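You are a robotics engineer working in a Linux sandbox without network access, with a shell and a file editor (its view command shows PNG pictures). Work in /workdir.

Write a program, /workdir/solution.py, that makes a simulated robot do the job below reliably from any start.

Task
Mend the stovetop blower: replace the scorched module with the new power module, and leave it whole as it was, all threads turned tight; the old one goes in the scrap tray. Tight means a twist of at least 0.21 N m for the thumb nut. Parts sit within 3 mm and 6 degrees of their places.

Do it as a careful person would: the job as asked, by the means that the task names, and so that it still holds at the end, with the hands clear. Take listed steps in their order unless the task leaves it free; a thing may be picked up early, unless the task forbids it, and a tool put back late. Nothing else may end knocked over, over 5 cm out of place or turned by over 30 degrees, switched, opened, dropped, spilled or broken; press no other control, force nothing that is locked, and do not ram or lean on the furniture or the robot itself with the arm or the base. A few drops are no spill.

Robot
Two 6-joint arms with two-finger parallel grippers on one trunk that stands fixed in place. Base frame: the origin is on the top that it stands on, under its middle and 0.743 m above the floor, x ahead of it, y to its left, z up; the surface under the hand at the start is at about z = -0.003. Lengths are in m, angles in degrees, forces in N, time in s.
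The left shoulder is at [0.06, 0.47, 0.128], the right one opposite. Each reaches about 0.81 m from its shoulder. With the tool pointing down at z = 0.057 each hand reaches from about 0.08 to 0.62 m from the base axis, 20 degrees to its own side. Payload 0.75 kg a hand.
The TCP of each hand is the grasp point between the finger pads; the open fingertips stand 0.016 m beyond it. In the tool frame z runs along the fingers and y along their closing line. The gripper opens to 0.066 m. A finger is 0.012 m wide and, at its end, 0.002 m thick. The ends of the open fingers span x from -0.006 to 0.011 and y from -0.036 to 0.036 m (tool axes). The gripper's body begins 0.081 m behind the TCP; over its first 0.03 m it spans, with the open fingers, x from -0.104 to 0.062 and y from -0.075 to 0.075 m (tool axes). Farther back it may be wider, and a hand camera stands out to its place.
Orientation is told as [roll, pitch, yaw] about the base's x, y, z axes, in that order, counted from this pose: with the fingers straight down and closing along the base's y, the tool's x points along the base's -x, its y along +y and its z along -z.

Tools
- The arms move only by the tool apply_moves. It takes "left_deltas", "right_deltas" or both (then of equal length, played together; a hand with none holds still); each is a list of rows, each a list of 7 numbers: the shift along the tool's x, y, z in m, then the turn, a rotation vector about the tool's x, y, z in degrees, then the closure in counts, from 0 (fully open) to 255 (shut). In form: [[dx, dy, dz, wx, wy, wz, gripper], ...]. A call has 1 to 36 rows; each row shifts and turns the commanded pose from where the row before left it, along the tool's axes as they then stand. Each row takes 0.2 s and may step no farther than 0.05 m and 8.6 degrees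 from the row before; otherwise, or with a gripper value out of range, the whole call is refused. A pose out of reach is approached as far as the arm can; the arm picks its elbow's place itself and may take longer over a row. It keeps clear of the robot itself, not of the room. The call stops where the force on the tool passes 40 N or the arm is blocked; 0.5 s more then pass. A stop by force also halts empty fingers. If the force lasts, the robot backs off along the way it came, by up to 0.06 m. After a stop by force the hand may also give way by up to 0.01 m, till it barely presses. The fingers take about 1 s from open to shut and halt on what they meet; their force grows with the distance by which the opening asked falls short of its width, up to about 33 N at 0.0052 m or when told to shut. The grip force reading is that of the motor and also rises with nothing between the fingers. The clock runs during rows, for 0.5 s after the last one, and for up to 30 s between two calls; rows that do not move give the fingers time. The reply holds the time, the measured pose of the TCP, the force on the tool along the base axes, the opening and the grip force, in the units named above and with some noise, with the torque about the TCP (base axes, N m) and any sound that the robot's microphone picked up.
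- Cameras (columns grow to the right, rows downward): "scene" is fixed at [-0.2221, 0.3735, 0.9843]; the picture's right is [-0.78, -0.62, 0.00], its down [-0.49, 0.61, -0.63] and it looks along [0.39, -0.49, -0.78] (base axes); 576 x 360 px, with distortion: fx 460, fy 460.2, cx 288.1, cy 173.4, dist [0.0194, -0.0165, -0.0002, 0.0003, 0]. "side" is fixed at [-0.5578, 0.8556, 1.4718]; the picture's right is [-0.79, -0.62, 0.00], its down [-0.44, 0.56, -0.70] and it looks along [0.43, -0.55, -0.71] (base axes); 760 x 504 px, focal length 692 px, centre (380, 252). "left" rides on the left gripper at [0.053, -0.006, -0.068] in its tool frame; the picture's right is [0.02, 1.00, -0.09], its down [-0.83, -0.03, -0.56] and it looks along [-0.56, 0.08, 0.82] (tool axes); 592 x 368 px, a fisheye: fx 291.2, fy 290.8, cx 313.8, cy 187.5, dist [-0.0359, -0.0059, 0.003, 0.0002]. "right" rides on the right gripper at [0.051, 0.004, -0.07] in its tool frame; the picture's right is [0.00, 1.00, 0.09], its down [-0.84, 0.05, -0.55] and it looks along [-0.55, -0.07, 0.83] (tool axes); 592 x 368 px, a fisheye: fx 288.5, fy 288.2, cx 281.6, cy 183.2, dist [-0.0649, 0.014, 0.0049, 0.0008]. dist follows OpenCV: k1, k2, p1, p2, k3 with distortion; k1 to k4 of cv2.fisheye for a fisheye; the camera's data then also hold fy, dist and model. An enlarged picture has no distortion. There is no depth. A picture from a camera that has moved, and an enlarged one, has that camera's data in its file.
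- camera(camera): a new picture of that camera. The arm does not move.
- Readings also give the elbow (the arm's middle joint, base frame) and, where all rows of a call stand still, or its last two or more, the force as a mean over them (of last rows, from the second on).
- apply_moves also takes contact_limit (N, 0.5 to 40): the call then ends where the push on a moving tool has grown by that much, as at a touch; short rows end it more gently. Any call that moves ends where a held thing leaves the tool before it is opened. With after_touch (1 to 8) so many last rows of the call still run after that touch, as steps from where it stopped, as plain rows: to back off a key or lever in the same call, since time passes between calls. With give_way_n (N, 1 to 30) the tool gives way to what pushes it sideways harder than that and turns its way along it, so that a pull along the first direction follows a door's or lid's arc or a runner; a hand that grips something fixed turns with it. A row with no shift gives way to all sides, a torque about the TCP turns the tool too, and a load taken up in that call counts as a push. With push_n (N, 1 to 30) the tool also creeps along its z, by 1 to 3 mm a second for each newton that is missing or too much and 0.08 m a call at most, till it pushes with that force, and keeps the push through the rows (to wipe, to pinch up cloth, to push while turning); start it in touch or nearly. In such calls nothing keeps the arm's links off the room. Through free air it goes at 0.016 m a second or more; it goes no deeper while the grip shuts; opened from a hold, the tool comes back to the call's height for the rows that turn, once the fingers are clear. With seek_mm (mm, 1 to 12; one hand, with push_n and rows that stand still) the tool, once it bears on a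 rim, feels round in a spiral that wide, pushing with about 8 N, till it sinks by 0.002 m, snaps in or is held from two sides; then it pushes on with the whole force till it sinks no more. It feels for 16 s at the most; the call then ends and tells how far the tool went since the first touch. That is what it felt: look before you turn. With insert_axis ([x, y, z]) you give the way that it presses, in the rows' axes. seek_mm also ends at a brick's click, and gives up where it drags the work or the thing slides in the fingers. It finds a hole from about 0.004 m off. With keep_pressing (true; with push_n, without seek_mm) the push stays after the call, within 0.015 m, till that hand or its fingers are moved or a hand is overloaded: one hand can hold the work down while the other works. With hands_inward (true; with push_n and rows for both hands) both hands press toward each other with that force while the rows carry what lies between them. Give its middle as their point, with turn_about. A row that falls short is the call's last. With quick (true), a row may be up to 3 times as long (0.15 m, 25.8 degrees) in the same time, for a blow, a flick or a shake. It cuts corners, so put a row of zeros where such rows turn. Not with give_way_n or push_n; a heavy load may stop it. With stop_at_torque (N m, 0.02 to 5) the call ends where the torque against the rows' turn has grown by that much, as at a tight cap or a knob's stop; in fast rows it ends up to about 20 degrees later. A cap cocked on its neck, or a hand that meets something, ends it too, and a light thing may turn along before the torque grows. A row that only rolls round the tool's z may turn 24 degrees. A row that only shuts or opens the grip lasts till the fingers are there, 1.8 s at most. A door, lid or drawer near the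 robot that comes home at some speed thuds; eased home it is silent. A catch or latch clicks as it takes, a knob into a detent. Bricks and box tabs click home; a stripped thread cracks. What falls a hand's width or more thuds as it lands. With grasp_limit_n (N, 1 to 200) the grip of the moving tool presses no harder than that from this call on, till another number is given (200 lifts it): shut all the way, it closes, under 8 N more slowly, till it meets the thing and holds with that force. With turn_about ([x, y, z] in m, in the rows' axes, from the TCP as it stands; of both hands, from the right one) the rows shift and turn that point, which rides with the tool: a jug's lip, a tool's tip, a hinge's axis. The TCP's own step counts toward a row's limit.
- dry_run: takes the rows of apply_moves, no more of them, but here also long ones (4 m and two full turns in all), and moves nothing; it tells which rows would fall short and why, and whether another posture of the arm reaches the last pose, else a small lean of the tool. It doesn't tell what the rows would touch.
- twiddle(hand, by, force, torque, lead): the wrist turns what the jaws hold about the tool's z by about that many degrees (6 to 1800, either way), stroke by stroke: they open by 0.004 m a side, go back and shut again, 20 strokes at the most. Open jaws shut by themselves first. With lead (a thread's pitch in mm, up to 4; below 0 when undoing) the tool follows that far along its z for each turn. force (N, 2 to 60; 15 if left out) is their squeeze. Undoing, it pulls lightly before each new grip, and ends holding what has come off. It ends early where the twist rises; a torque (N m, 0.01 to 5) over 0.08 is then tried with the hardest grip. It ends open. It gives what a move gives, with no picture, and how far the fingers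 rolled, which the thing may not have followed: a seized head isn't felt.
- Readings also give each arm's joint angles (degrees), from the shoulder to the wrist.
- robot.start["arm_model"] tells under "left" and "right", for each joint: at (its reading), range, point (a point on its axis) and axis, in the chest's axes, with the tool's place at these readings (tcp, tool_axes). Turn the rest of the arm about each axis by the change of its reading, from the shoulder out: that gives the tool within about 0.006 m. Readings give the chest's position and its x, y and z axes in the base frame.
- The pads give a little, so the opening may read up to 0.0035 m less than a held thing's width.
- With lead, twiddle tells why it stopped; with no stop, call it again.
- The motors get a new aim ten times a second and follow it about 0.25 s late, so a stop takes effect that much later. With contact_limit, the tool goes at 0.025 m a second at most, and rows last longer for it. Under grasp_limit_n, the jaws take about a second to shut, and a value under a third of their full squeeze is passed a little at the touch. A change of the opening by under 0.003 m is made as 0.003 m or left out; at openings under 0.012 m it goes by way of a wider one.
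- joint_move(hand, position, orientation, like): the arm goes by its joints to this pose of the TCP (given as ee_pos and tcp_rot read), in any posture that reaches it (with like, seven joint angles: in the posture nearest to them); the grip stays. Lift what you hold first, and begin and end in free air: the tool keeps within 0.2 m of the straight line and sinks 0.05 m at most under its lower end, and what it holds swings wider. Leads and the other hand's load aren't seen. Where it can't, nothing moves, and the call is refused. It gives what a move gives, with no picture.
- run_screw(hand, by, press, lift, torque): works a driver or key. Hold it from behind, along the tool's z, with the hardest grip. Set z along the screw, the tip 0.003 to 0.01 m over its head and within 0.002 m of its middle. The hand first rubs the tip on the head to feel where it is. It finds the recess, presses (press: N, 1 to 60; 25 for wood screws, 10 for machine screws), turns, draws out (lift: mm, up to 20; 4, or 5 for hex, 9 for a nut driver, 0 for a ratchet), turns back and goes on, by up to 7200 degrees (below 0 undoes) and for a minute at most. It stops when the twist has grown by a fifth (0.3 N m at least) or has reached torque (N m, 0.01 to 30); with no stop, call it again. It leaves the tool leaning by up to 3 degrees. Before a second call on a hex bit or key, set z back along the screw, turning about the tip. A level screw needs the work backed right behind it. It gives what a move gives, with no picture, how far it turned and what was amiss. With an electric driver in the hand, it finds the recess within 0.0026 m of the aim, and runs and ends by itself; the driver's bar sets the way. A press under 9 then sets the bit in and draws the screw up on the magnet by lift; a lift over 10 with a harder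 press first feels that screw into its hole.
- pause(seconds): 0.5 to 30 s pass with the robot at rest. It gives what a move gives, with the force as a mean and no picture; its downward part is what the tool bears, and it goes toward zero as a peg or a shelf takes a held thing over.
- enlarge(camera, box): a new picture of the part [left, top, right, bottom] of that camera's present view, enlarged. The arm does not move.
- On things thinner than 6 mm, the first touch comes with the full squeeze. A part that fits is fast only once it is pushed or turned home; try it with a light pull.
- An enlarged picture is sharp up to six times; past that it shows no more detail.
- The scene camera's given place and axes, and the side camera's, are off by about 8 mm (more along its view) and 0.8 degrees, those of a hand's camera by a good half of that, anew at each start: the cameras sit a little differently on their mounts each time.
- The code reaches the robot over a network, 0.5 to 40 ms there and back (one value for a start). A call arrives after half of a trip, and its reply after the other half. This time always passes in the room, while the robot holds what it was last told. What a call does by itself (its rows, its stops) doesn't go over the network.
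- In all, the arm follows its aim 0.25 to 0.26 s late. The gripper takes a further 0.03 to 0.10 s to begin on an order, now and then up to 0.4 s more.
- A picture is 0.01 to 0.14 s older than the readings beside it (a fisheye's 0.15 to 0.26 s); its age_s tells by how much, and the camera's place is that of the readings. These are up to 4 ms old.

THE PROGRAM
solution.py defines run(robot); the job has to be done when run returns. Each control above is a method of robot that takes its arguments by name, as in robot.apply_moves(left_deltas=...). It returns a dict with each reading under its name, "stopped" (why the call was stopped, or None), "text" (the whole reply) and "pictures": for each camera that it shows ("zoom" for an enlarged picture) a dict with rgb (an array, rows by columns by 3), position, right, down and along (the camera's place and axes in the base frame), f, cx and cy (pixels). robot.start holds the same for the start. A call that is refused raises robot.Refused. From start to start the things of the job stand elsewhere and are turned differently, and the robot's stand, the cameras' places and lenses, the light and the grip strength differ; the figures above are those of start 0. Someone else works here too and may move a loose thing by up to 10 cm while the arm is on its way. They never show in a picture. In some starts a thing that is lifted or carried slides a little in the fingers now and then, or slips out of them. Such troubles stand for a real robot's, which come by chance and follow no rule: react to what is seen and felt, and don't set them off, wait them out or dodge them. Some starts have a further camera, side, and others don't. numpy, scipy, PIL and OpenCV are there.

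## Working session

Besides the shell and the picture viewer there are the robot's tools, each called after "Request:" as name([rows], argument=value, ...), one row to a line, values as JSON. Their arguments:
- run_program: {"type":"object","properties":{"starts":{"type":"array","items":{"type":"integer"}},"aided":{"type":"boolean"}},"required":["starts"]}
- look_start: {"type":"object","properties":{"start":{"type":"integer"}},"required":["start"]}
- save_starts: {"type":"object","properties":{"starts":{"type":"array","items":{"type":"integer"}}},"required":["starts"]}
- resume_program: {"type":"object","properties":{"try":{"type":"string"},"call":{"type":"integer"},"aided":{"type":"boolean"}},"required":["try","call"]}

Start 0 reads:
clock: 0.0
left_ee_pos: [0.28, 0.2175, 0.3221]
left_tcp_rot: [0.5, 0.5, -0.1]
left_force: [-0.7, 0.0, -0.5]
left_moment: [0.03, -0.01, 0.06]
left_finger_gap: 0.066
left_gripper_force: 0.1
left_joint angles: [48.9, -1.5, 0.0, 73.5, 0.1, 108.6, 48.8]
left_elbow: [0.0941, 0.4309, 0.429]
right_ee_pos: [0.3002, -0.47, 0.3261]
right_tcp_rot: [0.0, 0.3, 0.0]
right_force: [0.3, -0.2, -0.5]
right_moment: [0.0, 0.0, -0.03]
right_finger_gap: 0.066
right_gripper_force: 0.0
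right_joint angles: [0.0, -19.4, 0.0, 90.9, 0.0, 108.8, 0.0]
right_elbow: [0.017, -0.47, 0.4312]
chest position: [-0.0001, 0.0001, 0.1281]
chest axes: [[1.0, 0.0, 0.0], [0.0, 1.0, 0.0], [0.0, 0.0, 1.0]]
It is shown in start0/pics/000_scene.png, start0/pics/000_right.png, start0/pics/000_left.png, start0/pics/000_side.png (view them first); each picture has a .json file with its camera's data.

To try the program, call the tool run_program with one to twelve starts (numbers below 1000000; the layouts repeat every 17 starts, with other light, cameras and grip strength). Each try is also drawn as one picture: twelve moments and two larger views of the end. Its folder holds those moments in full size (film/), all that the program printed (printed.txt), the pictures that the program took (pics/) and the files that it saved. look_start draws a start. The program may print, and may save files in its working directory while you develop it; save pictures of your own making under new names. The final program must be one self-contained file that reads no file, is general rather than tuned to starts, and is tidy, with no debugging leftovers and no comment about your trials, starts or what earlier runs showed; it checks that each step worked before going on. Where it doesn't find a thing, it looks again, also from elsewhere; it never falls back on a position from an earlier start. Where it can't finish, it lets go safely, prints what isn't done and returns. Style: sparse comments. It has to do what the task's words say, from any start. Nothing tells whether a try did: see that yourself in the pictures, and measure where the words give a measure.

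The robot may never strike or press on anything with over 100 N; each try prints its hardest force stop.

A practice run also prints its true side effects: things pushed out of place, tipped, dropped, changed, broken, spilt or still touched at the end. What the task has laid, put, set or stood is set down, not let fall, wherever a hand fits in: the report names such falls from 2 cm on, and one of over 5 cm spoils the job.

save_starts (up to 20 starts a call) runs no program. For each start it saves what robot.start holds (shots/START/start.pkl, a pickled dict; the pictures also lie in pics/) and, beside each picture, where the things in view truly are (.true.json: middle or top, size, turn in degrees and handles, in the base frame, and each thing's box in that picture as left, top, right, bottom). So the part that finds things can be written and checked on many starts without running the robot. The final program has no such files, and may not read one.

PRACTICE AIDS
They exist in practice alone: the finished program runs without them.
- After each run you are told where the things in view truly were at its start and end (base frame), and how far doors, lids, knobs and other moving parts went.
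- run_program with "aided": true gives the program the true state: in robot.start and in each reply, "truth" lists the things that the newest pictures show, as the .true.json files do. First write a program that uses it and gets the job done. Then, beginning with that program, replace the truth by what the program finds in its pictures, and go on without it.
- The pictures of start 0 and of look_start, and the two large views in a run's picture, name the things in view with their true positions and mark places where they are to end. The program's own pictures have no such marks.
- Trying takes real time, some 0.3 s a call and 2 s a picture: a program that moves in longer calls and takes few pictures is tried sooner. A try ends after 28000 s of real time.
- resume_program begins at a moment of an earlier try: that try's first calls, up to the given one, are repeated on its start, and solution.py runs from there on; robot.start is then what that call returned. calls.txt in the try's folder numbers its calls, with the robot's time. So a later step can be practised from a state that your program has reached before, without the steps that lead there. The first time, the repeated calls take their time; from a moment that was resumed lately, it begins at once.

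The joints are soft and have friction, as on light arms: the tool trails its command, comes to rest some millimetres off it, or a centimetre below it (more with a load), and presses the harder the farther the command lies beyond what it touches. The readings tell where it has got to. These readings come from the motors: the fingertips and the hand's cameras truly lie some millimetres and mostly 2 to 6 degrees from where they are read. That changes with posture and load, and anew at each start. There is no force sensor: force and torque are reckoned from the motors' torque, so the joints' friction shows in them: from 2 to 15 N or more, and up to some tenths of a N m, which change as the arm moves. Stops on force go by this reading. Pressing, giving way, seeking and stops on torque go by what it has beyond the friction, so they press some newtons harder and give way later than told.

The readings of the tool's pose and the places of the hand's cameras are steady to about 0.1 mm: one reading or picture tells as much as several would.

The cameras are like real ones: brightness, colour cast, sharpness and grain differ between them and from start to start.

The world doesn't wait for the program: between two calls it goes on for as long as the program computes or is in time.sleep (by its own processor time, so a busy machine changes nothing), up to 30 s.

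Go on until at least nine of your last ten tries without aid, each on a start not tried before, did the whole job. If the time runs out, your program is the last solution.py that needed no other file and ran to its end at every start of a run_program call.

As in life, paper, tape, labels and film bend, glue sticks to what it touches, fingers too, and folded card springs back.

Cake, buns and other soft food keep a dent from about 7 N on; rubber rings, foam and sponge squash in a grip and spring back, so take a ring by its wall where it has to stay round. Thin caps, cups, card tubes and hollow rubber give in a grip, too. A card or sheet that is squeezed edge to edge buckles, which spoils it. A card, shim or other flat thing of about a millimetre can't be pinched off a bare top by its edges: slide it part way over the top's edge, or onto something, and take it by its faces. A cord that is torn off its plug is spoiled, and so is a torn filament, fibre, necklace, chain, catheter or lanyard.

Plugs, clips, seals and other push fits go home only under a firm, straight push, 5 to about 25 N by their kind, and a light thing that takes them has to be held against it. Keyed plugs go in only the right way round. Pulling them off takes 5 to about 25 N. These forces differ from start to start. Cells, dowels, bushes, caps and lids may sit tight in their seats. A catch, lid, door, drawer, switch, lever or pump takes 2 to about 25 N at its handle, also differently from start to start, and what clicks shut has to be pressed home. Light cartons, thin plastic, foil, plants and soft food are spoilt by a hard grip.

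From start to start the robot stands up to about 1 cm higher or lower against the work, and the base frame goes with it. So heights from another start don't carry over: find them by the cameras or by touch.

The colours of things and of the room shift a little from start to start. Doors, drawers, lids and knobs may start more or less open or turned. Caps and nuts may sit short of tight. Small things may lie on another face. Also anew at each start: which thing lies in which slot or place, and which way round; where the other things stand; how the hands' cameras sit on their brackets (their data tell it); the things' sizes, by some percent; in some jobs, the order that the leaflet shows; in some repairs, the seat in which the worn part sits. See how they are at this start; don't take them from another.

```bash
cd /workdir; ls -laR . | head -50; cat start0/pics/*.json; nproc; python3 -V
```

```text
.:
total 16
drwxr-xr-x  4 agent agent 4096 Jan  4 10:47 .
drwxr-xr-x 22 root  root  4096 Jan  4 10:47 ..
drwxr-xr-x  2 agent agent 4096 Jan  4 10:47 pics
drwxr-xr-x  3 agent agent 4096 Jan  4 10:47 start0

./pics:
total 8
drwxr-xr-x 2 agent agent 4096 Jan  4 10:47 .
drwxr-xr-x 4 agent agent 4096 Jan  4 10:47 ..

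./start0:
total 12
drwxr-xr-x 3 agent agent 4096 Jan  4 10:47 .
drwxr-xr-x 4 agent agent 4096 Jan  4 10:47 ..
drwxr-xr-x 2 agent agent 4096 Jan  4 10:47 pics

./start0/pics:
total 1576
drwxr-xr-x 2 agent agent   4096 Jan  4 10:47 .
drwxr-xr-x 3 agent agent   4096 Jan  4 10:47 ..
-rw-r--r-- 1 agent agent    275 Jan  1  1970 000_left.json
-rw-r--r-- 1 agent agent 290077 Jan  1  1970 000_left.png
-rw-r--r-- 1 agent agent    275 Jan  1  1970 000_right.json
-rw-r--r-- 1 agent agent 291279 Jan  1  1970 000_right.png
-rw-r--r-- 1 agent agent    279 Jan  1  1970 000_scene.json
-rw-r--r-- 1 agent agent 360354 Jan  1  1970 000_scene.png
-rw-r--r-- 1 agent agent    199 Jan  1  1970 000_side.json
-rw-r--r-- 1 agent agent 639251 Jan  1  1970 000_side.png
{"position": [0.2272, 0.2128, 0.3896], "right": [-0.0193, 0.9954, 0.0936], "down": [0.8312, -0.0361, 0.5549], "along": [0.5558, 0.0884, -0.8267], "f": 291.2, "cx": 313.8, "cy": 187.5, "fy": 290.8, "dist": [-0.0359, -0.0059, 0.003, 0.0002], "model": "fisheye", "age_s": 0.178}{"position": [0.2509, -0.4672, 0.3974], "right": [-0.0046, 0.9961, -0.0882], "down": [0.8385, 0.0518, 0.5424], "along": [0.5449, -0.0714, -0.8354], "f": 288.5, "cx": 281.6, "cy": 183.2, "fy": 288.2, "dist": [-0.0649, 0.014, 0.0049, 0.0008], "model": "fisheye", "age_s": 0.23}{"position": [-0.2221, 0.3735, 0.9843], "right": [-0.7817, -0.6236, 0.0], "down": [-0.4862, 0.6095, -0.6261], "along": [0.3905, -0.4895, -0.7797], "f": 460.0, "cx": 288.1, "cy": 173.4, "fy": 460.2, "dist": [0.0194, -0.0165, -0.0002, 0.0003, 0], "model": "radial", "age_s": 0.026}{"position": [-0.5578, 0.8556, 1.4718], "right": [-0.7884, -0.6152, 0.0], "down": [-0.4374, 0.5605, -0.7032], "along": [0.4326, -0.5544, -0.711], "f": 692.4, "cx": 380.0, "cy": 252.0, "age_s": 0.039}2
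Python 3.13.15
```

View /workdir/start0/pics/000_scene.png

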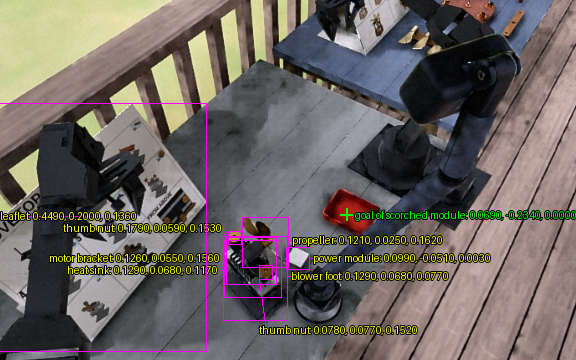

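View /workdir/start0/pics/000_side.png

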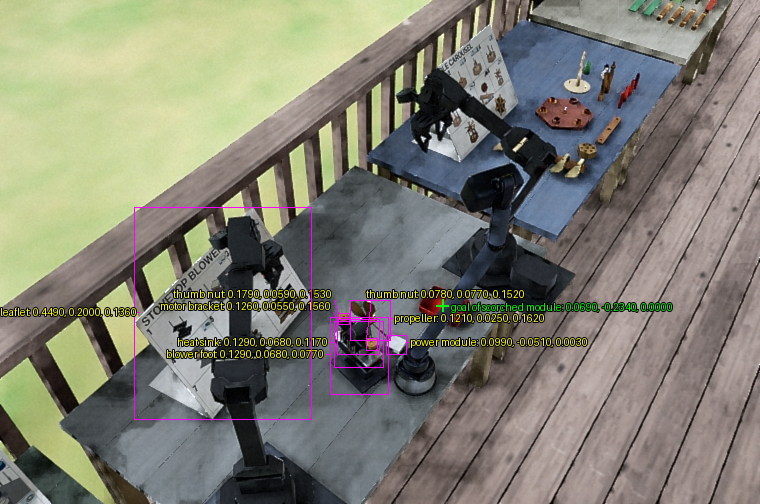

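View /workdir/start0/pics/000_left.png

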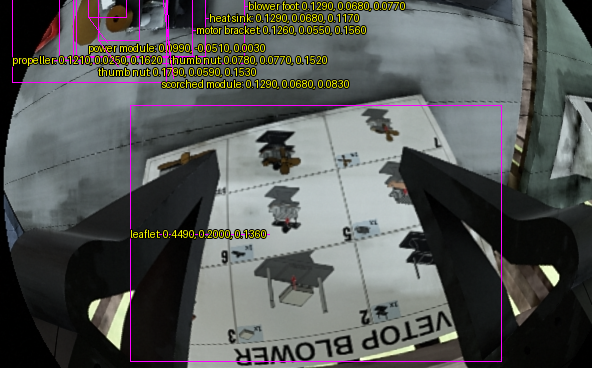

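View /workdir/start0/pics/000_right.png

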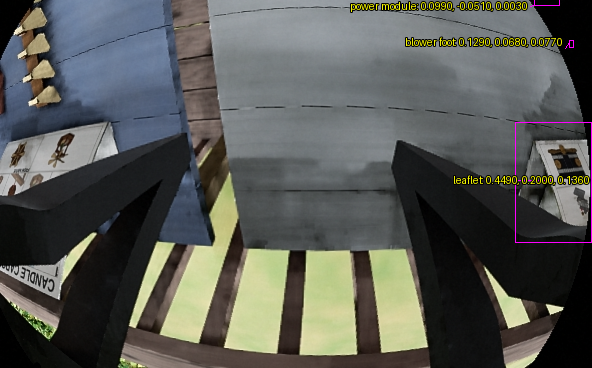

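Request:
save_starts(starts=[0,1,2,3,4,5,6,7,8,9,10,11,12,13,14,15,16])

```text
shots/0: start.pkl, pics/000_scene.true.json, pics/000_right.true.json, pics/000_left.true.json, pics/000_side.true.json
shots/1: start.pkl, pics/000_scene.true.json, pics/000_right.true.json, pics/000_left.true.json, pics/000_side.true.json
shots/2: start.pkl, pics/000_scene.true.json, pics/000_right.true.json, pics/000_left.true.json, pics/000_side.true.json
shots/3: start.pkl, pics/000_scene.true.json, pics/000_right.true.json, pics/000_left.true.json, pics/000_side.true.json
shots/4: start.pkl, pics/000_scene.true.json, pics/000_right.true.json, pics/000_left.true.json, pics/000_side.true.json
shots/5: start.pkl, pics/000_scene.true.json, pics/000_right.true.json, pics/000_left.true.json, pics/000_side.true.json
shots/6: start.pkl, pics/000_scene.true.json, pics/000_right.true.json, pics/000_left.true.json, pics/000_side.true.json
shots/7: start.pkl, pics/000_scene.true.json, pics/000_right.true.json, pics/000_left.true.json, pics/000_side.true.json
shots/8: start.pkl, pics/000_scene.true.json, pics/000_right.true.json, pics/000_left.true.json, pics/000_side.true.json
shots/9: start.pkl, pics/000_scene.true.json, pics/000_right.true.json, pics/000_left.true.json, pics/000_side.true.json
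shots/10: start.pkl, pics/000_scene.true.json, pics/000_right.true.json, pics/000_left.true.json, pics/000_side.true.json
shots/11: start.pkl, pics/000_scene.true.json, pics/000_right.true.json, pics/000_left.true.json, pics/000_side.true.json
shots/12: start.pkl, pics/000_scene.true.json, pics/000_right.true.json, pics/000_left.true.json, pics/000_side.true.json
shots/13: start.pkl, pics/000_scene.true.json, pics/000_right.true.json, pics/000_left.true.json, pics/000_side.true.json
shots/14: start.pkl, pics/000_scene.true.json, pics/000_right.true.json, pics/000_left.true.json, pics/000_side.true.json
shots/15: start.pkl, pics/000_scene.true.json, pics/000_right.true.json, pics/000_left.true.json, pics/000_side.true.json
shots/16: start.pkl, pics/000_scene.true.json, pics/000_right.true.json, pics/000_left.true.json, pics/000_side.true.json
```

```bash
cd /workdir; ls shots/0 shots/0/pics; cat shots/0/pics/000_scene.true.json; echo; python3 -c "
import pickle
s=pickle.load(open('shots/0/start.pkl','rb'))
for k,v in s.items():
    if k=='pictures':
        for c,p in v.items(): print(c,{a:(b if a!='rgb' else b.shape) for a,b in p.items()})
    else: print(k,':',v)
"
```

```text
shots/0:
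pics
start.pkl

shots/0/pics:
000_left.json
000_left.png
000_left.true.json
000_right.json
000_right.png
000_right.true.json
000_scene.json
000_scene.png
000_scene.true.json
000_side.json
000_side.png
000_side.true.json
{"time_s": 0.0, "things": [{"name": "blower foot", "centre": [0.129, 0.068, 0.077], "size": [0.128, 0.086, 0.161], "yaw": -10.0, "tilt": 0, "foot_top_z": [-0.003, 0.157], "box": [223, 236, 287, 320]}, {"name": "power module", "centre": [0.099, -0.051, 0.003], "size": [0.041, 0.041, 0.012], "yaw": -172.0, "tilt": 0, "foot_top_z": [-0.003, 0.009], "box": [286, 247, 309, 269]}, {"name": "heat sink", "centre": [0.129, 0.068, 0.117], "size": [0.128, 0.051, 0.039], "yaw": -10.0, "tilt": 0, "foot_top_z": [0.097, 0.136], "box": [224, 240, 281, 297]}, {"name": "motor bracket", "centre": [0.126, 0.055, 0.156], "size": [0.123, 0.04, 0.06], "yaw": -10.0, "tilt": 90, "foot_top_z": [0.136, 0.176], "box": [226, 237, 276, 284]}, {"name": "propeller", "centre": [0.121, 0.025, 0.162], "size": [0.144, 0.144, 0.026], "yaw": -10.0, "tilt": 90, "foot_top_z": [0.09, 0.234], "box": [242, 217, 288, 267]}, {"name": "thumb nut", "centre": [0.078, 0.077, 0.152], "size": [0.027, 0.027, 0.015], "yaw": -10.0, "tilt": 0, "foot_top_z": [0.144, 0.16], "box": [259, 265, 272, 279]}, {"name": "thumb nut", "centre": [0.179, 0.059, 0.153], "size": [0.027, 0.027, 0.015], "yaw": 65.0, "tilt": 0, "foot_top_z": [0.146, 0.161], "box": [228, 231, 241, 244]}, {"name": "scorched module", "centre": [0.129, 0.068, 0.083], "size": [0.041, 0.041, 0.012], "yaw": -10.0, "tilt": 0, "foot_top_z": [0.077, 0.089]}, {"name": "scrap", "top": [0.069, -0.234, 0.0], "size": [0.116, 0.089], "yaw": 6.0}, {"name": "leaflet", "centre": [0.449, 0.2, 0.136], "size": [0.441, 0.202, 0.279], "yaw": -81.0, "tilt": 0, "foot_top_z":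 [-0.003, 0.275], "box": [-14, 103, 206, 351]}]}
stopped : None
text : clock: 0.0
left_ee_pos: [0.28, 0.2175, 0.3221]
left_tcp_rot: [0.5, 0.5, -0.1]
left_force: [-0.7, 0.0, -0.5]
left_moment: [0.03, -0.01, 0.06]
left_finger_gap: 0.066
left_gripper_force: 0.1
left_joint angles: [48.9, -1.5, 0.0, 73.5, 0.1, 108.6, 48.8]
left_elbow: [0.0941, 0.4309, 0.429]
right_ee_pos: [0.3002, -0.47, 0.3261]
right_tcp_rot: [0.0, 0.3, 0.0]
right_force: [0.3, -0.2, -0.5]
right_moment: [0.0, 0.0, -0.03]
right_finger_gap: 0.066
right_gripper_force: 0.0
right_joint angles: [0.0, -19.4, 0.0, 90.9, 0.0, 108.8, 0.0]
right_elbow: [0.017, -0.47, 0.4312]
chest position: [-0.0001, 0.0001, 0.1281]
chest axes: [[1.0, 0.0, 0.0], [0.0, 1.0, 0.0], [0.0, 0.0, 1.0]]
clock : 0.0
left_ee_pos : [0.28, 0.2175, 0.3221]
left_tcp_rot : [0.5, 0.5, -0.1]
left_force : [-0.7, 0.0, -0.5]
left_moment : [0.03, -0.01, 0.06]
left_finger_gap : 0.066
left_gripper_force : 0.1
left_joint angles : [48.9, -1.5, 0.0, 73.5, 0.1, 108.6, 48.8]
left_elbow : [0.0941, 0.4309, 0.429]
right_ee_pos : [0.3002, -0.47, 0.3261]
right_tcp_rot : [0.0, 0.3, 0.0]
right_force : [0.3, -0.2, -0.5]
right_moment : [0.0, 0.0, -0.03]
right_finger_gap : 0.066
right_gripper_force : 0.0
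right_joint angles : [0.0, -19.4, 0.0, 90.9, 0.0, 108.8, 0.0]
right_elbow : [0.017, -0.47, 0.4312]
chest position : [-0.0001, 0.0001, 0.1281]
chest axes : [[1.0, 0.0, 0.0], [0.0, 1.0, 0.0], [0.0, 0.0, 1.0]]
scene {'position': array([-0.2221,  0.3735,  0.9843]), 'right': array([-0.7817, -0.6236,  0.    ]), 'down': array([-0.4862,  0.6095, -0.6261]), 'along': array([ 0.3905, -0.4895, -0.7797]), 'f': 460.0, 'cx': 288.1, 'cy': 173.4, 'fy': 460.2, 'dist': array([ 0.0194, -0.0165, -0.0002,  0.0003,  0.    ]), 'model': 'radial', 'age_s': 0.026, 'rgb': (360, 576, 3)}
right {'position': array([ 0.2509, -0.4672,  0.3974]), 'right': array([-0.0046,  0.9961, -0.0882]), 'down': array([0.8385, 0.0518, 0.5424]), 'along': array([ 0.5449, -0.0714, -0.8354]), 'f': 288.5, 'cx': 281.6, 'cy': 183.2, 'fy': 288.2, 'dist': array([-0.0649,  0.014 ,  0.0049,  0.0008]), 'model': 'fisheye', 'age_s': 0.23, 'rgb': (368, 592, 3)}
left {'position': array([0.2272, 0.2128, 0.3896]), 'right': array([-0.0193,  0.9954,  0.0936]), 'down': array([ 0.8312, -0.0361,  0.5549]), 'along': array([ 0.5558,  0.0884, -0.8267]), 'f': 291.2, 'cx': 313.8, 'cy': 187.5, 'fy': 290.8, 'dist': array([-0.0359, -0.0059,  0.003 ,  0.0002]), 'model': 'fisheye', 'age_s': 0.178, 'rgb': (368, 592, 3)}
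side {'position': array([-0.5578,  0.8556,  1.4718]), 'right': array([-0.7884, -0.6152,  0.    ]), 'down': array([-0.4374,  0.5605, -0.7032]), 'along': array([ 0.4326, -0.5544, -0.711 ]), 'f': 692.4, 'cx': 380.0, 'cy': 252.0, 'age_s': 0.039, 'rgb': (504, 760, 3)}
arm_model : {'left': {'at': [48.91, -1.49, 0.01, 73.54, 0.08, 108.62, 48.81], 'range': [[-175.0, 175.0], [-104.0, 70.0], [0.0, 0.0], [2.0, 178.0], [-175.0, 175.0], [-105.0, 126.0], [-175.0, 175.0]], 'point': [[0.06, 0.47, -0.048], [0.06, 0.47, 0.0], [0.06, 0.47, 0.0], [0.094, 0.431, 0.3015], [0.219, 0.2876, 0.3631], [0.2816, 0.2159, 0.3939], [0.2807, 0.2168, 0.2892]], 'axis': [[0.0, 0.0, -1.0], [0.7537, 0.6572, 0.0], [0.0, 0.0, 0.0], [0.7537, 0.6572, 0.0], [-0.6252, 0.717, -0.3082], [0.754, 0.6569, -0.0013], [0.0087, -0.008, 0.9999]], 'slides': [False, False, False, False, False, False, False], 'tcp': [0.2799, 0.2175, 0.1942], 'tool_axes': [[-1.0, 0.0014, 0.0079], [0.0014, 1.0, 0.008], [-0.0079, 0.008, -0.9999]]}, 'right': {'at': [0.02, -19.37, 0.0, 90.92, 0.0, 108.78, -0.02], 'range': [[-175.0, 175.0], [-104.0, 70.0], [0.0, 0.0], [2.0, 178.0], [-175.0, 175.0], [-105.0, 126.0], [-175.0, 175.0]], 'point': [[0.06, -0.47, -0.048], [0.06, -0.47, 0.0], [0.06, -0.47, 0.0], [0.0167, -0.47, 0.3028], [0.2064, -0.4699, 0.3661], [0.3013, -0.4699, 0.3977], [0.3007, -0.4699, 0.293]], 'axis': [[0.0, 0.0, 1.0], [-0.0004, 1.0, 0.0], [0.0, 0.0, 0.0], [-0.0004, 1.0, 0.0], [0.9486, 0.0004, 0.3164], [-0.0004, 1.0, 0.0001], [-0.0058, 0.0001, -1.0]], 'slides': [False, False, False, False, False, False, False], 'tcp': [0.3002, -0.4699, 0.198], 'tool_axes': [[-1.0, 0.0, 0.005], [0.0, 1.0, 0.0001], [-0.005, 0.0001, -1.0]]}}
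```

```bash
cd /workdir; cat > show_truth.py <<'E'
import json,glob,pickle,sys
for s in map(int,sys.argv[1:]):
    th={}
    for f in sorted(glob.glob(f'shots/{s}/pics/*.true.json')):
        for t in json.load(open(f))['things']:
            th[(t['name'],tuple(t.get('centre',t.get('top'))))]=t
    st=pickle.load(open(f'shots/{s}/start.pkl','rb'))
    print('==',s,list(st['pictures']),st['left_ee_pos'],st['right_ee_pos'],st['pictures']['scene']['position'])
    for k in sorted(th):
        t=th[k]
        if k[0] in('heat sink','motor bracket'):continue
        print('  ',k[0],k[1],t['size'],t['yaw'],t.get('tilt'),t.get('foot_top_z'))
E
python3 show_truth.py 0 1 2 3 4 5 6 7 8 9 10 11 12 13 14 15 16
```

```text
== 0 ['scene', 'right', 'left', 'side'] [0.28, 0.2175, 0.3221] [0.3002, -0.47, 0.3261] [-0.2221  0.3735  0.9843]
   blower foot (0.129, 0.068, 0.077) [0.128, 0.086, 0.161] -10.0 0 [-0.003, 0.157]
   leaflet (0.449, 0.2, 0.136) [0.441, 0.202, 0.279] -81.0 0 [-0.003, 0.275]
   power module (0.099, -0.051, 0.003) [0.041, 0.041, 0.012] -172.0 0 [-0.003, 0.009]
   propeller (0.121, 0.025, 0.162) [0.144, 0.144, 0.026] -10.0 90 [0.09, 0.234]
   scorched module (0.129, 0.068, 0.083) [0.041, 0.041, 0.012] -10.0 0 [0.077, 0.089]
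   scrap (0.069, -0.234, 0.0) [0.116, 0.089] 6.0 None None
   thumb nut (0.078, 0.077, 0.152) [0.027, 0.027, 0.015] -10.0 0 [0.144, 0.16]
   thumb nut (0.179, 0.059, 0.153) [0.027, 0.027, 0.015] 65.0 0 [0.146, 0.161]
== 1 ['scene', 'right', 'left', 'side'] [0.3003, 0.4704, 0.338] [0.3188, -0.3885, 0.3398] [-0.6461  1.046   1.2283]
   blower foot (0.257, -0.101, 0.076) [0.132, 0.09, 0.167] -91.0 0 [-0.008, 0.159]
   copper plate (0.257, -0.101, 0.093) [0.128, 0.043, 0.009] -91.0 0 [0.088, 0.097]
   leaflet (0.481, 0.306, 0.118) [0.398, 0.182, 0.251] -78.0 0 [-0.008, 0.244]
   power module (0.273, 0.095, -0.001) [0.043, 0.043, 0.013] 111.0 0 [-0.008, 0.005]
   propeller (0.212, -0.1, 0.164) [0.149, 0.149, 0.027] -91.0 90 [0.089, 0.239]
   scrap (0.218, -0.299, -0.004) [0.124, 0.087] -89.0 None None
   scrap tray (0.218, -0.299, 0.004) [0.13, 0.093, 0.023] -89.0 0 [-0.008, 0.016]
   thumb nut (0.256, -0.154, 0.154) [0.028, 0.028, 0.016] -91.0 0 [0.146, 0.162]
   thumb nut (0.259, -0.048, 0.155) [0.028, 0.028, 0.016] -61.0 0 [0.147, 0.163]
== 2 ['scene', 'right', 'left', 'side'] [0.3966, 0.4691, 0.2928] [0.3263, -0.4036, 0.298] [0.7412 0.6304 0.6712]
   blower foot (0.135, -0.053, 0.081) [0.134, 0.091, 0.169] -68.0 0 [-0.004, 0.165]
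   copper plate (0.135, -0.053, 0.097) [0.13, 0.043, 0.009] -68.0 0 [0.093, 0.102]
   leaflet (0.446, 0.212, 0.12) [0.392, 0.18, 0.248] -99.0 0 [-0.004, 0.244]
   power module (0.151, 0.073, 0.002) [0.043, 0.043, 0.013] -180.0 0 [-0.004, 0.009]
   propeller (0.092, -0.07, 0.17) [0.152, 0.152, 0.027] -68.0 90 [0.094, 0.246]
   scorched module (0.135, -0.053, 0.087) [0.043, 0.043, 0.013] -68.0 0 [0.08, 0.093]
   scrap (0.136, -0.288, 0.0) [0.119, 0.092] -87.0 None None
   scrap tray (0.136, -0.288, 0.008) [0.125, 0.098, 0.024] -87.0 0 [-0.004, 0.02]
   thumb nut (0.115, -0.003, 0.161) [0.028, 0.028, 0.016] -135.0 0 [0.152, 0.169]
   thumb nut (0.155, -0.104, 0.162) [0.028, 0.028, 0.016] 54.0 0 [0.154, 0.17]
== 3 ['scene', 'right', 'left', 'side'] [0.3193, 0.271, 0.2943] [0.3005, -0.47, 0.3255] [-0.1165 -0.5573  1.0652]
   blower foot (0.248, 0.117, 0.078) [0.133, 0.09, 0.168] -110.0 0 [-0.006, 0.162]
   copper plate (0.248, 0.117, 0.095) [0.129, 0.043, 0.009] -110.0 0 [0.09, 0.099]
   leaflet (0.466, 0.385, 0.132) [0.437, 0.2, 0.276] -84.0 0 [-0.006, 0.27]
   power module (0.112, 0.013, 0.0) [0.043, 0.043, 0.013] 177.0 0 [-0.006, 0.007]
   propeller (0.205, 0.133, 0.167) [0.15, 0.15, 0.027] -110.0 90 [0.091, 0.242]
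   scorched module (0.248, 0.117, 0.084) [0.043, 0.043, 0.013] -110.0 0 [0.078, 0.091]
   scrap (0.051, -0.173, -0.002) [0.116, 0.09] -88.0 None None
   thumb nut (0.229, 0.067, 0.156) [0.028, 0.028, 0.016] -110.0 0 [0.148, 0.165]
   thumb nut (0.266, 0.168, 0.157) [0.028, 0.028, 0.016] 0.0 0 [0.149, 0.165]
== 4 ['scene', 'right', 'left', 'side'] [0.3966, 0.4697, 0.2833] [0.3676, -0.3733, 0.2874] [0.0153 0.8411 0.8282]
   blower foot (0.185, -0.064, 0.073) [0.129, 0.087, 0.163] -92.0 0 [-0.008, 0.154]
   copper plate (0.185, -0.064, 0.089) [0.125, 0.042, 0.008] -92.0 0 [0.085, 0.093]
   leaflet (0.386, 0.395, 0.132) [0.444, 0.203, 0.28] -106.0 0 [-0.008, 0.272]
   power module (-0.004, -0.181, -0.002) [0.042, 0.042, 0.012] -175.0 0 [-0.008, 0.004]
   propeller (0.141, -0.063, 0.159) [0.146, 0.146, 0.026] -92.0 90 [0.086, 0.232]
   scorched module (0.185, -0.064, 0.079) [0.042, 0.042, 0.012] -92.0 0 [0.073, 0.085]
   scrap (0.191, -0.242, -0.004) [0.116, 0.092] -104.0 None None
   scrap tray (0.191, -0.242, 0.004) [0.121, 0.098, 0.025] -104.0 0 [-0.008, 0.017]
   thumb nut (0.183, -0.116, 0.151) [0.027, 0.027, 0.016] 156.0 0 [0.143, 0.159]
   thumb nut (0.187, -0.012, 0.15) [0.027, 0.027, 0.016] -33.0 0 [0.143, 0.158]
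== 5 ['scene', 'right', 'left', 'side'] [0.321, 0.46, 0.2873] [0.3002, -0.4702, 0.3257] [-0.4539 -0.4975  0.7716]
   blower foot (0.2, 0.204, 0.074) [0.128, 0.087, 0.162] -121.0 0 [-0.007, 0.155]
   copper plate (0.2, 0.204, 0.09) [0.124, 0.041, 0.008] -121.0 0 [0.086, 0.094]
   leaflet (0.447, 0.245, 0.127) [0.425, 0.195, 0.268] -97.0 0 [-0.007, 0.261]
   power module (0.098, -0.159, -0.001) [0.041, 0.041, 0.012] -124.0 0 [-0.007, 0.005]
   propeller (0.162, 0.227, 0.159) [0.145, 0.145, 0.026] -121.0 90 [0.087, 0.231]
   scrap (0.155, -0.021, -0.003) [0.124, 0.087] -62.0 None None
   thumb nut (0.173, 0.16, 0.151) [0.027, 0.027, 0.016] -180.0 0 [0.143, 0.159]
   thumb nut (0.226, 0.249, 0.151) [0.027, 0.027, 0.016] -158.0 0 [0.143, 0.159]
== 6 ['scene', 'right', 'left', 'side'] [0.2743, 0.0956, 0.277] [0.2643, -0.121, 0.2994] [0.7993 0.1793 0.7548]
   blower foot (0.285, 0.029, 0.07) [0.121, 0.082, 0.153] -86.0 0 [-0.006, 0.147]
   copper plate (0.285, 0.029, 0.086) [0.117, 0.039, 0.008] -86.0 0 [0.082, 0.09]
   leaflet (0.462, 0.165, 0.121) [0.402, 0.184, 0.254] -95.0 0 [-0.006, 0.248]
   power module (0.08, 0.072, 0.0) [0.039, 0.039, 0.012] 7.0 0 [-0.006, 0.006]
   propeller (0.244, 0.026, 0.151) [0.137, 0.137, 0.024] -86.0 90 [0.083, 0.219]
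   scorched module (0.285, 0.029, 0.076) [0.039, 0.039, 0.012] -86.0 0 [0.07, 0.082]
   scrap (0.147, -0.274, -0.002) [0.115, 0.091] -79.0 None None
   scrap tray (0.147, -0.274, 0.006) [0.121, 0.096, 0.024] -79.0 0 [-0.006, 0.018]
   thumb nut (0.282, 0.078, 0.142) [0.025, 0.025, 0.015] -86.0 0 [0.134, 0.149]
   thumb nut (0.289, -0.02, 0.143) [0.025, 0.025, 0.015] -161.0 0 [0.136, 0.151]
== 7 ['scene', 'right', 'left', 'side'] [0.3106, 0.4345, 0.2756] [0.2999, -0.47, 0.3256] [-0.2975 -0.6088  0.779 ]
   blower foot (0.199, 0.185, 0.067) [0.121, 0.082, 0.153] -107.0 0 [-0.009, 0.143]
   copper plate (0.199, 0.185, 0.082) [0.117, 0.039, 0.008] -107.0 0 [0.078, 0.086]
   leaflet (0.398, 0.236, 0.123) [0.418, 0.191, 0.264] -94.0 0 [-0.009, 0.255]
   power module (0.172, -0.008, -0.003) [0.039, 0.039, 0.012] -82.0 0 [-0.009, 0.003]
   propeller (0.159, 0.197, 0.148) [0.136, 0.136, 0.024] -107.0 90 [0.079, 0.216]
   scrap (0.223, -0.11, -0.005) [0.119, 0.089] 130.0 None None
   thumb nut (0.185, 0.138, 0.138) [0.025, 0.025, 0.015] -107.0 0 [0.131, 0.146]
   thumb nut (0.213, 0.231, 0.14) [0.025, 0.025, 0.015] 102.0 0 [0.133, 0.147]
== 8 ['scene', 'right', 'left', 'side'] [0.3287, 0.1341, 0.2773] [0.3101, -0.1714, 0.277] [-0.3007 -0.5057  0.6317]
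   blower foot (0.132, 0.002, 0.068) [0.123, 0.083, 0.155] -72.0 0 [-0.01, 0.146]
   copper plate (0.132, 0.002, 0.084) [0.119, 0.04, 0.008] -72.0 0 [0.08, 0.088]
   leaflet (0.362, 0.297, 0.133) [0.453, 0.208, 0.286] -78.0 0 [-0.01, 0.276]
   power module (0.04, -0.147, -0.004) [0.04, 0.04, 0.012] -155.0 0 [-0.01, 0.002]
   propeller (0.092, -0.012, 0.15) [0.139, 0.139, 0.025] -72.0 90 [0.081, 0.22]
   scorched module (0.132, 0.002, 0.074) [0.04, 0.04, 0.012] -72.0 0 [0.068, 0.08]
   scrap (0.22, -0.119, -0.006) [0.118, 0.089] 24.0 None None
   scrap tray (0.22, -0.119, 0.002) [0.123, 0.095, 0.024] 24.0 0 [-0.01, 0.014]
   thumb nut (0.117, 0.049, 0.141) [0.026, 0.026, 0.015] 54.0 0 [0.134, 0.149]
   thumb nut (0.148, -0.046, 0.142) [0.026, 0.026, 0.015] 105.0 0 [0.135, 0.15]
== 9 ['scene', 'right', 'left', 'side'] [0.3968, 0.4696, 0.286] [0.32, -0.2699, 0.2902] [-0.1415 -0.4231  0.9172]
   blower foot (0.136, -0.013, 0.077) [0.129, 0.087, 0.162] -100.0 0 [-0.004, 0.158]
   copper plate (0.136, -0.013, 0.093) [0.125, 0.042, 0.008] -100.0 0 [0.089, 0.097]
   leaflet (0.326, 0.369, 0.12) [0.392, 0.18, 0.248] -76.0 0 [-0.004, 0.243]
   power module (0.043, -0.113, 0.002) [0.042, 0.042, 0.012] -159.0 0 [-0.004, 0.008]
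   propeller (0.093, -0.005, 0.163) [0.145, 0.145, 0.026] -100.0 90 [0.09, 0.235]
   scorched module (0.136, -0.013, 0.083) [0.042, 0.042, 0.012] -100.0 0 [0.077, 0.089]
   scrap (0.222, -0.257, 0.0) [0.119, 0.09] -89.0 None None
   scrap tray (0.222, -0.257, 0.008) [0.125, 0.096, 0.024] -89.0 0 [-0.004, 0.02]
   thumb nut (0.127, -0.064, 0.153) [0.027, 0.027, 0.016] -100.0 0 [0.145, 0.161]
   thumb nut (0.146, 0.038, 0.155) [0.027, 0.027, 0.016] -116.0 0 [0.147, 0.163]
== 10 ['scene', 'right', 'left', 'side'] [0.3119, 0.3774, 0.2759] [0.3001, -0.4701, 0.3258] [-0.1487  0.6476  0.8049]
   blower foot (0.131, 0.097, 0.071) [0.115, 0.078, 0.145] -32.0 0 [-0.001, 0.143]
   copper plate (0.131, 0.097, 0.085) [0.111, 0.037, 0.007] -32.0 0 [0.082, 0.089]
   leaflet (0.421, 0.205, 0.123) [0.394, 0.181, 0.249] -103.0 0 [-0.001, 0.247]
   power module (0.106, -0.274, 0.004) [0.037, 0.037, 0.011] 159.0 0 [-0.001, 0.01]
   propeller (0.11, 0.063, 0.147) [0.13, 0.13, 0.023] -32.0 90 [0.083, 0.212]
   scorched module (0.131, 0.097, 0.076) [0.037, 0.037, 0.011] -32.0 0 [0.071, 0.082]
   scrap (0.254, -0.13, 0.002) [0.119, 0.094] 128.0 None None
   thumb nut (0.092, 0.122, 0.14) [0.024, 0.024, 0.014] 25.0 0 [0.133, 0.147]
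   thumb nut (0.17, 0.072, 0.14) [0.024, 0.024, 0.014] -42.0 0 [0.133, 0.147]
== 11 ['scene', 'right', 'left', 'side'] [0.3, 0.47, 0.3136] [0.2638, -0.3857, 0.318] [-0.3926 -0.8361  1.0003]
   blower foot (0.154, -0.141, 0.067) [0.115, 0.078, 0.145] -108.0 0 [-0.006, 0.139]
   copper plate (0.154, -0.141, 0.081) [0.111, 0.037, 0.007] -108.0 0 [0.077, 0.085]
   leaflet (0.46, 0.161, 0.135) [0.448, 0.205, 0.283] -97.0 0 [-0.006, 0.277]
   power module (0.111, 0.012, 0.0) [0.037, 0.037, 0.011] 51.0 0 [-0.006, 0.005]
   propeller (0.117, -0.129, 0.143) [0.13, 0.13, 0.023] -108.0 90 [0.078, 0.208]
   scorched module (0.154, -0.141, 0.072) [0.037, 0.037, 0.011] -108.0 0 [0.066, 0.077]
   scrap (0.023, -0.307, -0.002) [0.121, 0.087] -163.0 None None
   scrap tray (0.023, -0.307, 0.006) [0.127, 0.093, 0.023] -163.0 0 [-0.006, 0.017]
   thumb nut (0.14, -0.185, 0.134) [0.024, 0.024, 0.014] -108.0 0 [0.128, 0.141]
   thumb nut (0.169, -0.097, 0.136) [0.024, 0.024, 0.014] 8.0 0 [0.129, 0.143]
== 12 ['scene', 'right', 'left', 'side'] [0.3001, 0.4705, 0.3254] [0.2893, -0.3028, 0.3478] [-0.1143  0.7044  0.8581]
   blower foot (0.092, -0.126, 0.072) [0.116, 0.079, 0.147] -137.0 0 [-0.001, 0.146]
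   copper plate (0.092, -0.126, 0.087) [0.113, 0.038, 0.008] -137.0 0 [0.083, 0.091]
   leaflet (0.39, 0.294, 0.133) [0.425, 0.195, 0.269] -91.0 0 [-0.001, 0.267]
   power module (0.207, -0.093, 0.004) [0.038, 0.038, 0.011] -137.0 0 [-0.001, 0.01]
   propeller (0.064, -0.097, 0.15) [0.131, 0.131, 0.023] -137.0 90 [0.084, 0.215]
   scorched module (0.092, -0.126, 0.077) [0.038, 0.038, 0.011] -137.0 0 [0.072, 0.083]
   scrap (0.237, -0.335, 0.003) [0.117, 0.093] -92.0 None None
   scrap tray (0.237, -0.335, 0.011) [0.123, 0.099, 0.024] -92.0 0 [-0.001, 0.023]
   thumb nut (0.058, -0.159, 0.141) [0.024, 0.024, 0.014] 100.0 0 [0.134, 0.148]
   thumb nut (0.126, -0.094, 0.141) [0.024, 0.024, 0.014] -137.0 0 [0.134, 0.148]
== 13 ['scene', 'right', 'left', 'side'] [0.3558, 0.3091, 0.2885] [0.2873, -0.0413, 0.2871] [-0.2955 -0.4975  1.2418]
   blower foot (0.171, 0.098, 0.075) [0.129, 0.087, 0.162] -125.0 0 [-0.006, 0.156]
   copper plate (0.171, 0.098, 0.091) [0.124, 0.041, 0.008] -125.0 0 [0.087, 0.096]
   leaflet (0.339, 0.446, 0.12) [0.398, 0.182, 0.251] -83.0 0 [-0.006, 0.245]
   power module (0.202, -0.031, 0.0) [0.041, 0.041, 0.012] -21.0 0 [-0.006, 0.006]
   propeller (0.134, 0.123, 0.161) [0.145, 0.145, 0.026] -125.0 90 [0.088, 0.233]
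   scorched module (0.171, 0.098, 0.081) [0.041, 0.041, 0.012] -125.0 0 [0.075, 0.087]
   scrap (0.204, -0.233, -0.002) [0.12, 0.088] -91.0 None None
   scrap tray (0.204, -0.233, 0.006) [0.125, 0.093, 0.024] -91.0 0 [-0.006, 0.018]
   thumb nut (0.141, 0.055, 0.152) [0.027, 0.027, 0.016] -6.0 0 [0.145, 0.16]
   thumb nut (0.2, 0.14, 0.152) [0.027, 0.027, 0.016] 164.0 0 [0.144, 0.16]
== 14 ['scene', 'right', 'left', 'side'] [0.2916, 0.4312, 0.2762] [0.3, -0.4695, 0.3255] [ 0.8829 -0.2912  0.7196]
   blower foot (0.083, 0.171, 0.07) [0.116, 0.079, 0.147] -122.0 0 [-0.003, 0.144]
   copper plate (0.083, 0.171, 0.085) [0.112, 0.037, 0.007] -122.0 0 [0.081, 0.089]
   leaflet (0.382, 0.276, 0.14) [0.451, 0.207, 0.285] -96.0 0 [-0.003, 0.282]
   power module (0.204, -0.013, 0.003) [0.037, 0.037, 0.011] -113.0 0 [-0.003, 0.008]
   propeller (0.049, 0.192, 0.148) [0.131, 0.131, 0.023] -122.0 90 [0.082, 0.213]
   scorched module (0.083, 0.171, 0.076) [0.037, 0.037, 0.011] -122.0 0 [0.07, 0.081]
   scrap (0.158, -0.248, 0.001) [0.117, 0.091] -89.0 None None
   scrap tray (0.158, -0.248, 0.009) [0.123, 0.096, 0.024] -89.0 0 [-0.003, 0.021]
   thumb nut (0.059, 0.131, 0.141) [0.024, 0.024, 0.014] -42.0 0 [0.134, 0.148]
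   thumb nut (0.108, 0.21, 0.139) [0.024, 0.024, 0.014] -122.0 0 [0.132, 0.146]
== 15 ['scene', 'right', 'left', 'side'] [0.2859, 0.0529, 0.2733] [0.2772, -0.2214, 0.3237] [-0.4514  0.9124  0.9195]
   blower foot (0.163, -0.01, 0.07) [0.115, 0.078, 0.145] -66.0 0 [-0.003, 0.142]
   copper plate (0.163, -0.01, 0.084) [0.111, 0.037, 0.007] -66.0 0 [0.08, 0.088]
   leaflet (0.394, 0.283, 0.129) [0.417, 0.191, 0.263] -91.0 0 [-0.003, 0.26]
   power module (0.177, 0.148, 0.003) [0.037, 0.037, 0.011] 120.0 0 [-0.003, 0.008]
   propeller (0.127, -0.026, 0.146) [0.13, 0.13, 0.023] -66.0 90 [0.081, 0.211]
   scrap (0.196, -0.244, 0.001) [0.117, 0.09] -96.0 None None
   scrap tray (0.196, -0.244, 0.009) [0.123, 0.095, 0.024] -96.0 0 [-0.003, 0.022]
   thumb nut (0.145, 0.032, 0.137) [0.024, 0.024, 0.014] -66.0 0 [0.13, 0.144]
   thumb nut (0.182, -0.052, 0.139) [0.024, 0.024, 0.014] 33.0 0 [0.132, 0.146]
== 16 ['scene', 'right', 'left', 'side'] [0.2744, 0.093, 0.2774] [0.3102, -0.1707, 0.278] [-0.2405 -0.5013  0.8623]
   blower foot (0.161, 0.017, 0.072) [0.116, 0.079, 0.147] -108.0 0 [-0.001, 0.146]
   copper plate (0.161, 0.017, 0.087) [0.113, 0.038, 0.008] -107.0 0 [0.083, 0.091]
   leaflet (0.446, 0.29, 0.139) [0.443, 0.203, 0.28] -86.0 0 [-0.001, 0.279]
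   power module (0.199, 0.189, 0.005) [0.038, 0.038, 0.011] -54.0 0 [-0.001, 0.01]
   propeller (0.122, 0.029, 0.15) [0.131, 0.131, 0.023] -107.0 90 [0.084, 0.215]
   scorched module (0.161, 0.017, 0.078) [0.038, 0.038, 0.011] -107.0 0 [0.072, 0.083]
   scrap (0.09, -0.226, 0.003) [0.121, 0.087] -23.0 None None
   scrap tray (0.09, -0.226, 0.011) [0.127, 0.093, 0.023] -23.0 0 [-0.001, 0.022]
   thumb nut (0.147, -0.028, 0.141) [0.024, 0.024, 0.014] -107.0 0 [0.134, 0.148]
   thumb nut (0.175, 0.061, 0.142) [0.024, 0.024, 0.014] -11.0 0 [0.135, 0.149]
```

```bash
cd /workdir; python3 -c "
from PIL import Image
im=Image.new('RGB',(576*3,360*3))
for i in range(9):
    im.paste(Image.open(f'shots/{i}/pics/000_scene.png'),(576*(i%3),360*(i//3)))
im.save('pics/m0.png')
"
```

```text
(no output)
```

View /workdir/pics/m0.png

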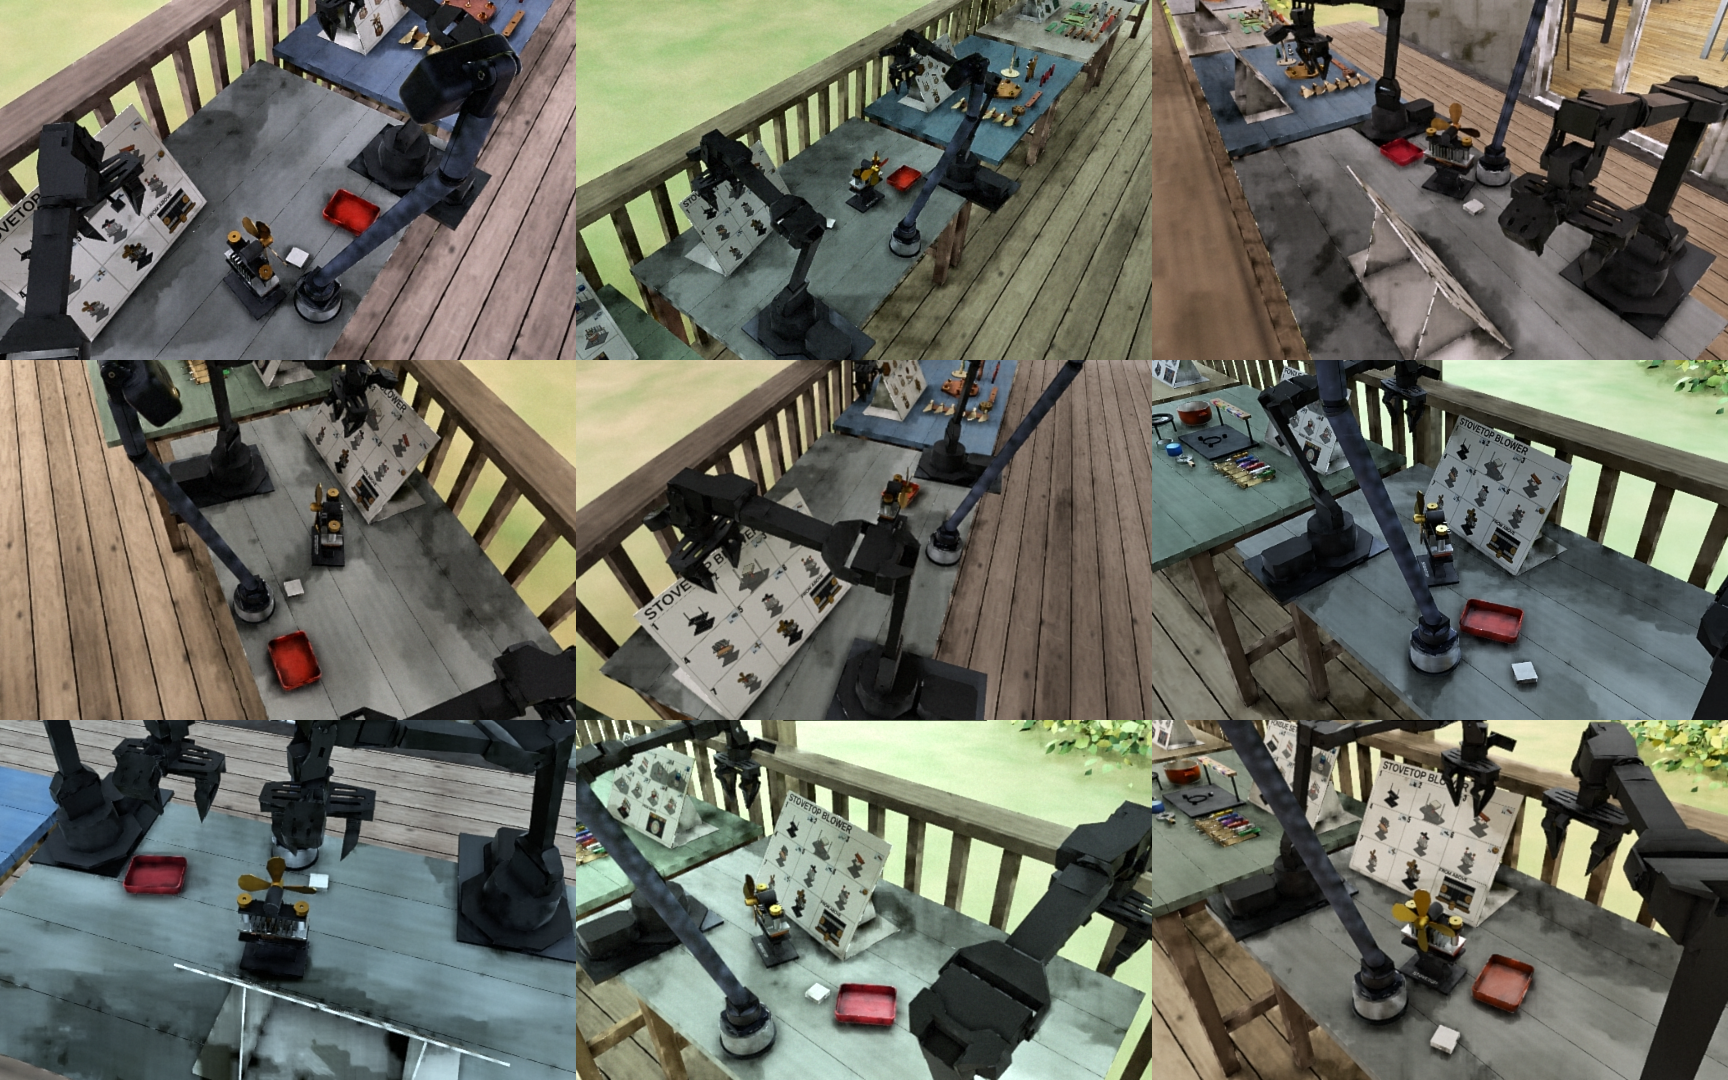

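```bash
cd /workdir; cat > solution.py <<'E'
import numpy as np
from PIL import Image
def run(robot):
    s=robot.start
    print(s['truth'])
    for cam in ('scene','side'):
        p=s['pictures'][cam]
        tr=s['truth']
        def pr(X):
            d=np.array(X)-p['position']
            return p['cx']+p['f']*(d@p['right'])/(d@p['along']),p['cy']+p['f']*(d@p['down'])/(d@p['along']),d@p['along']
        for t in tr:
            if t['name'] in('leaflet','blower foot','power module'):
                u,v,z=pr(t['centre'])
                r={'leaflet':0.2,'blower foot':0.12,'power module':0.05}[t['name']]*p['f']/z
                try:
                    q=robot.enlarge(camera=cam,box=[int(max(0,u-r*1.3)),int(max(0,v-r)),int(u+r*1.3),int(v+r)])
                    z=q['pictures']['zoom']
                    print(cam,t['name'],{k:v for k,v in z.items() if k!='rgb'},z['rgb'].shape)
                except robot.Refused as e: print(e)
E
```

```text
(no output)
```

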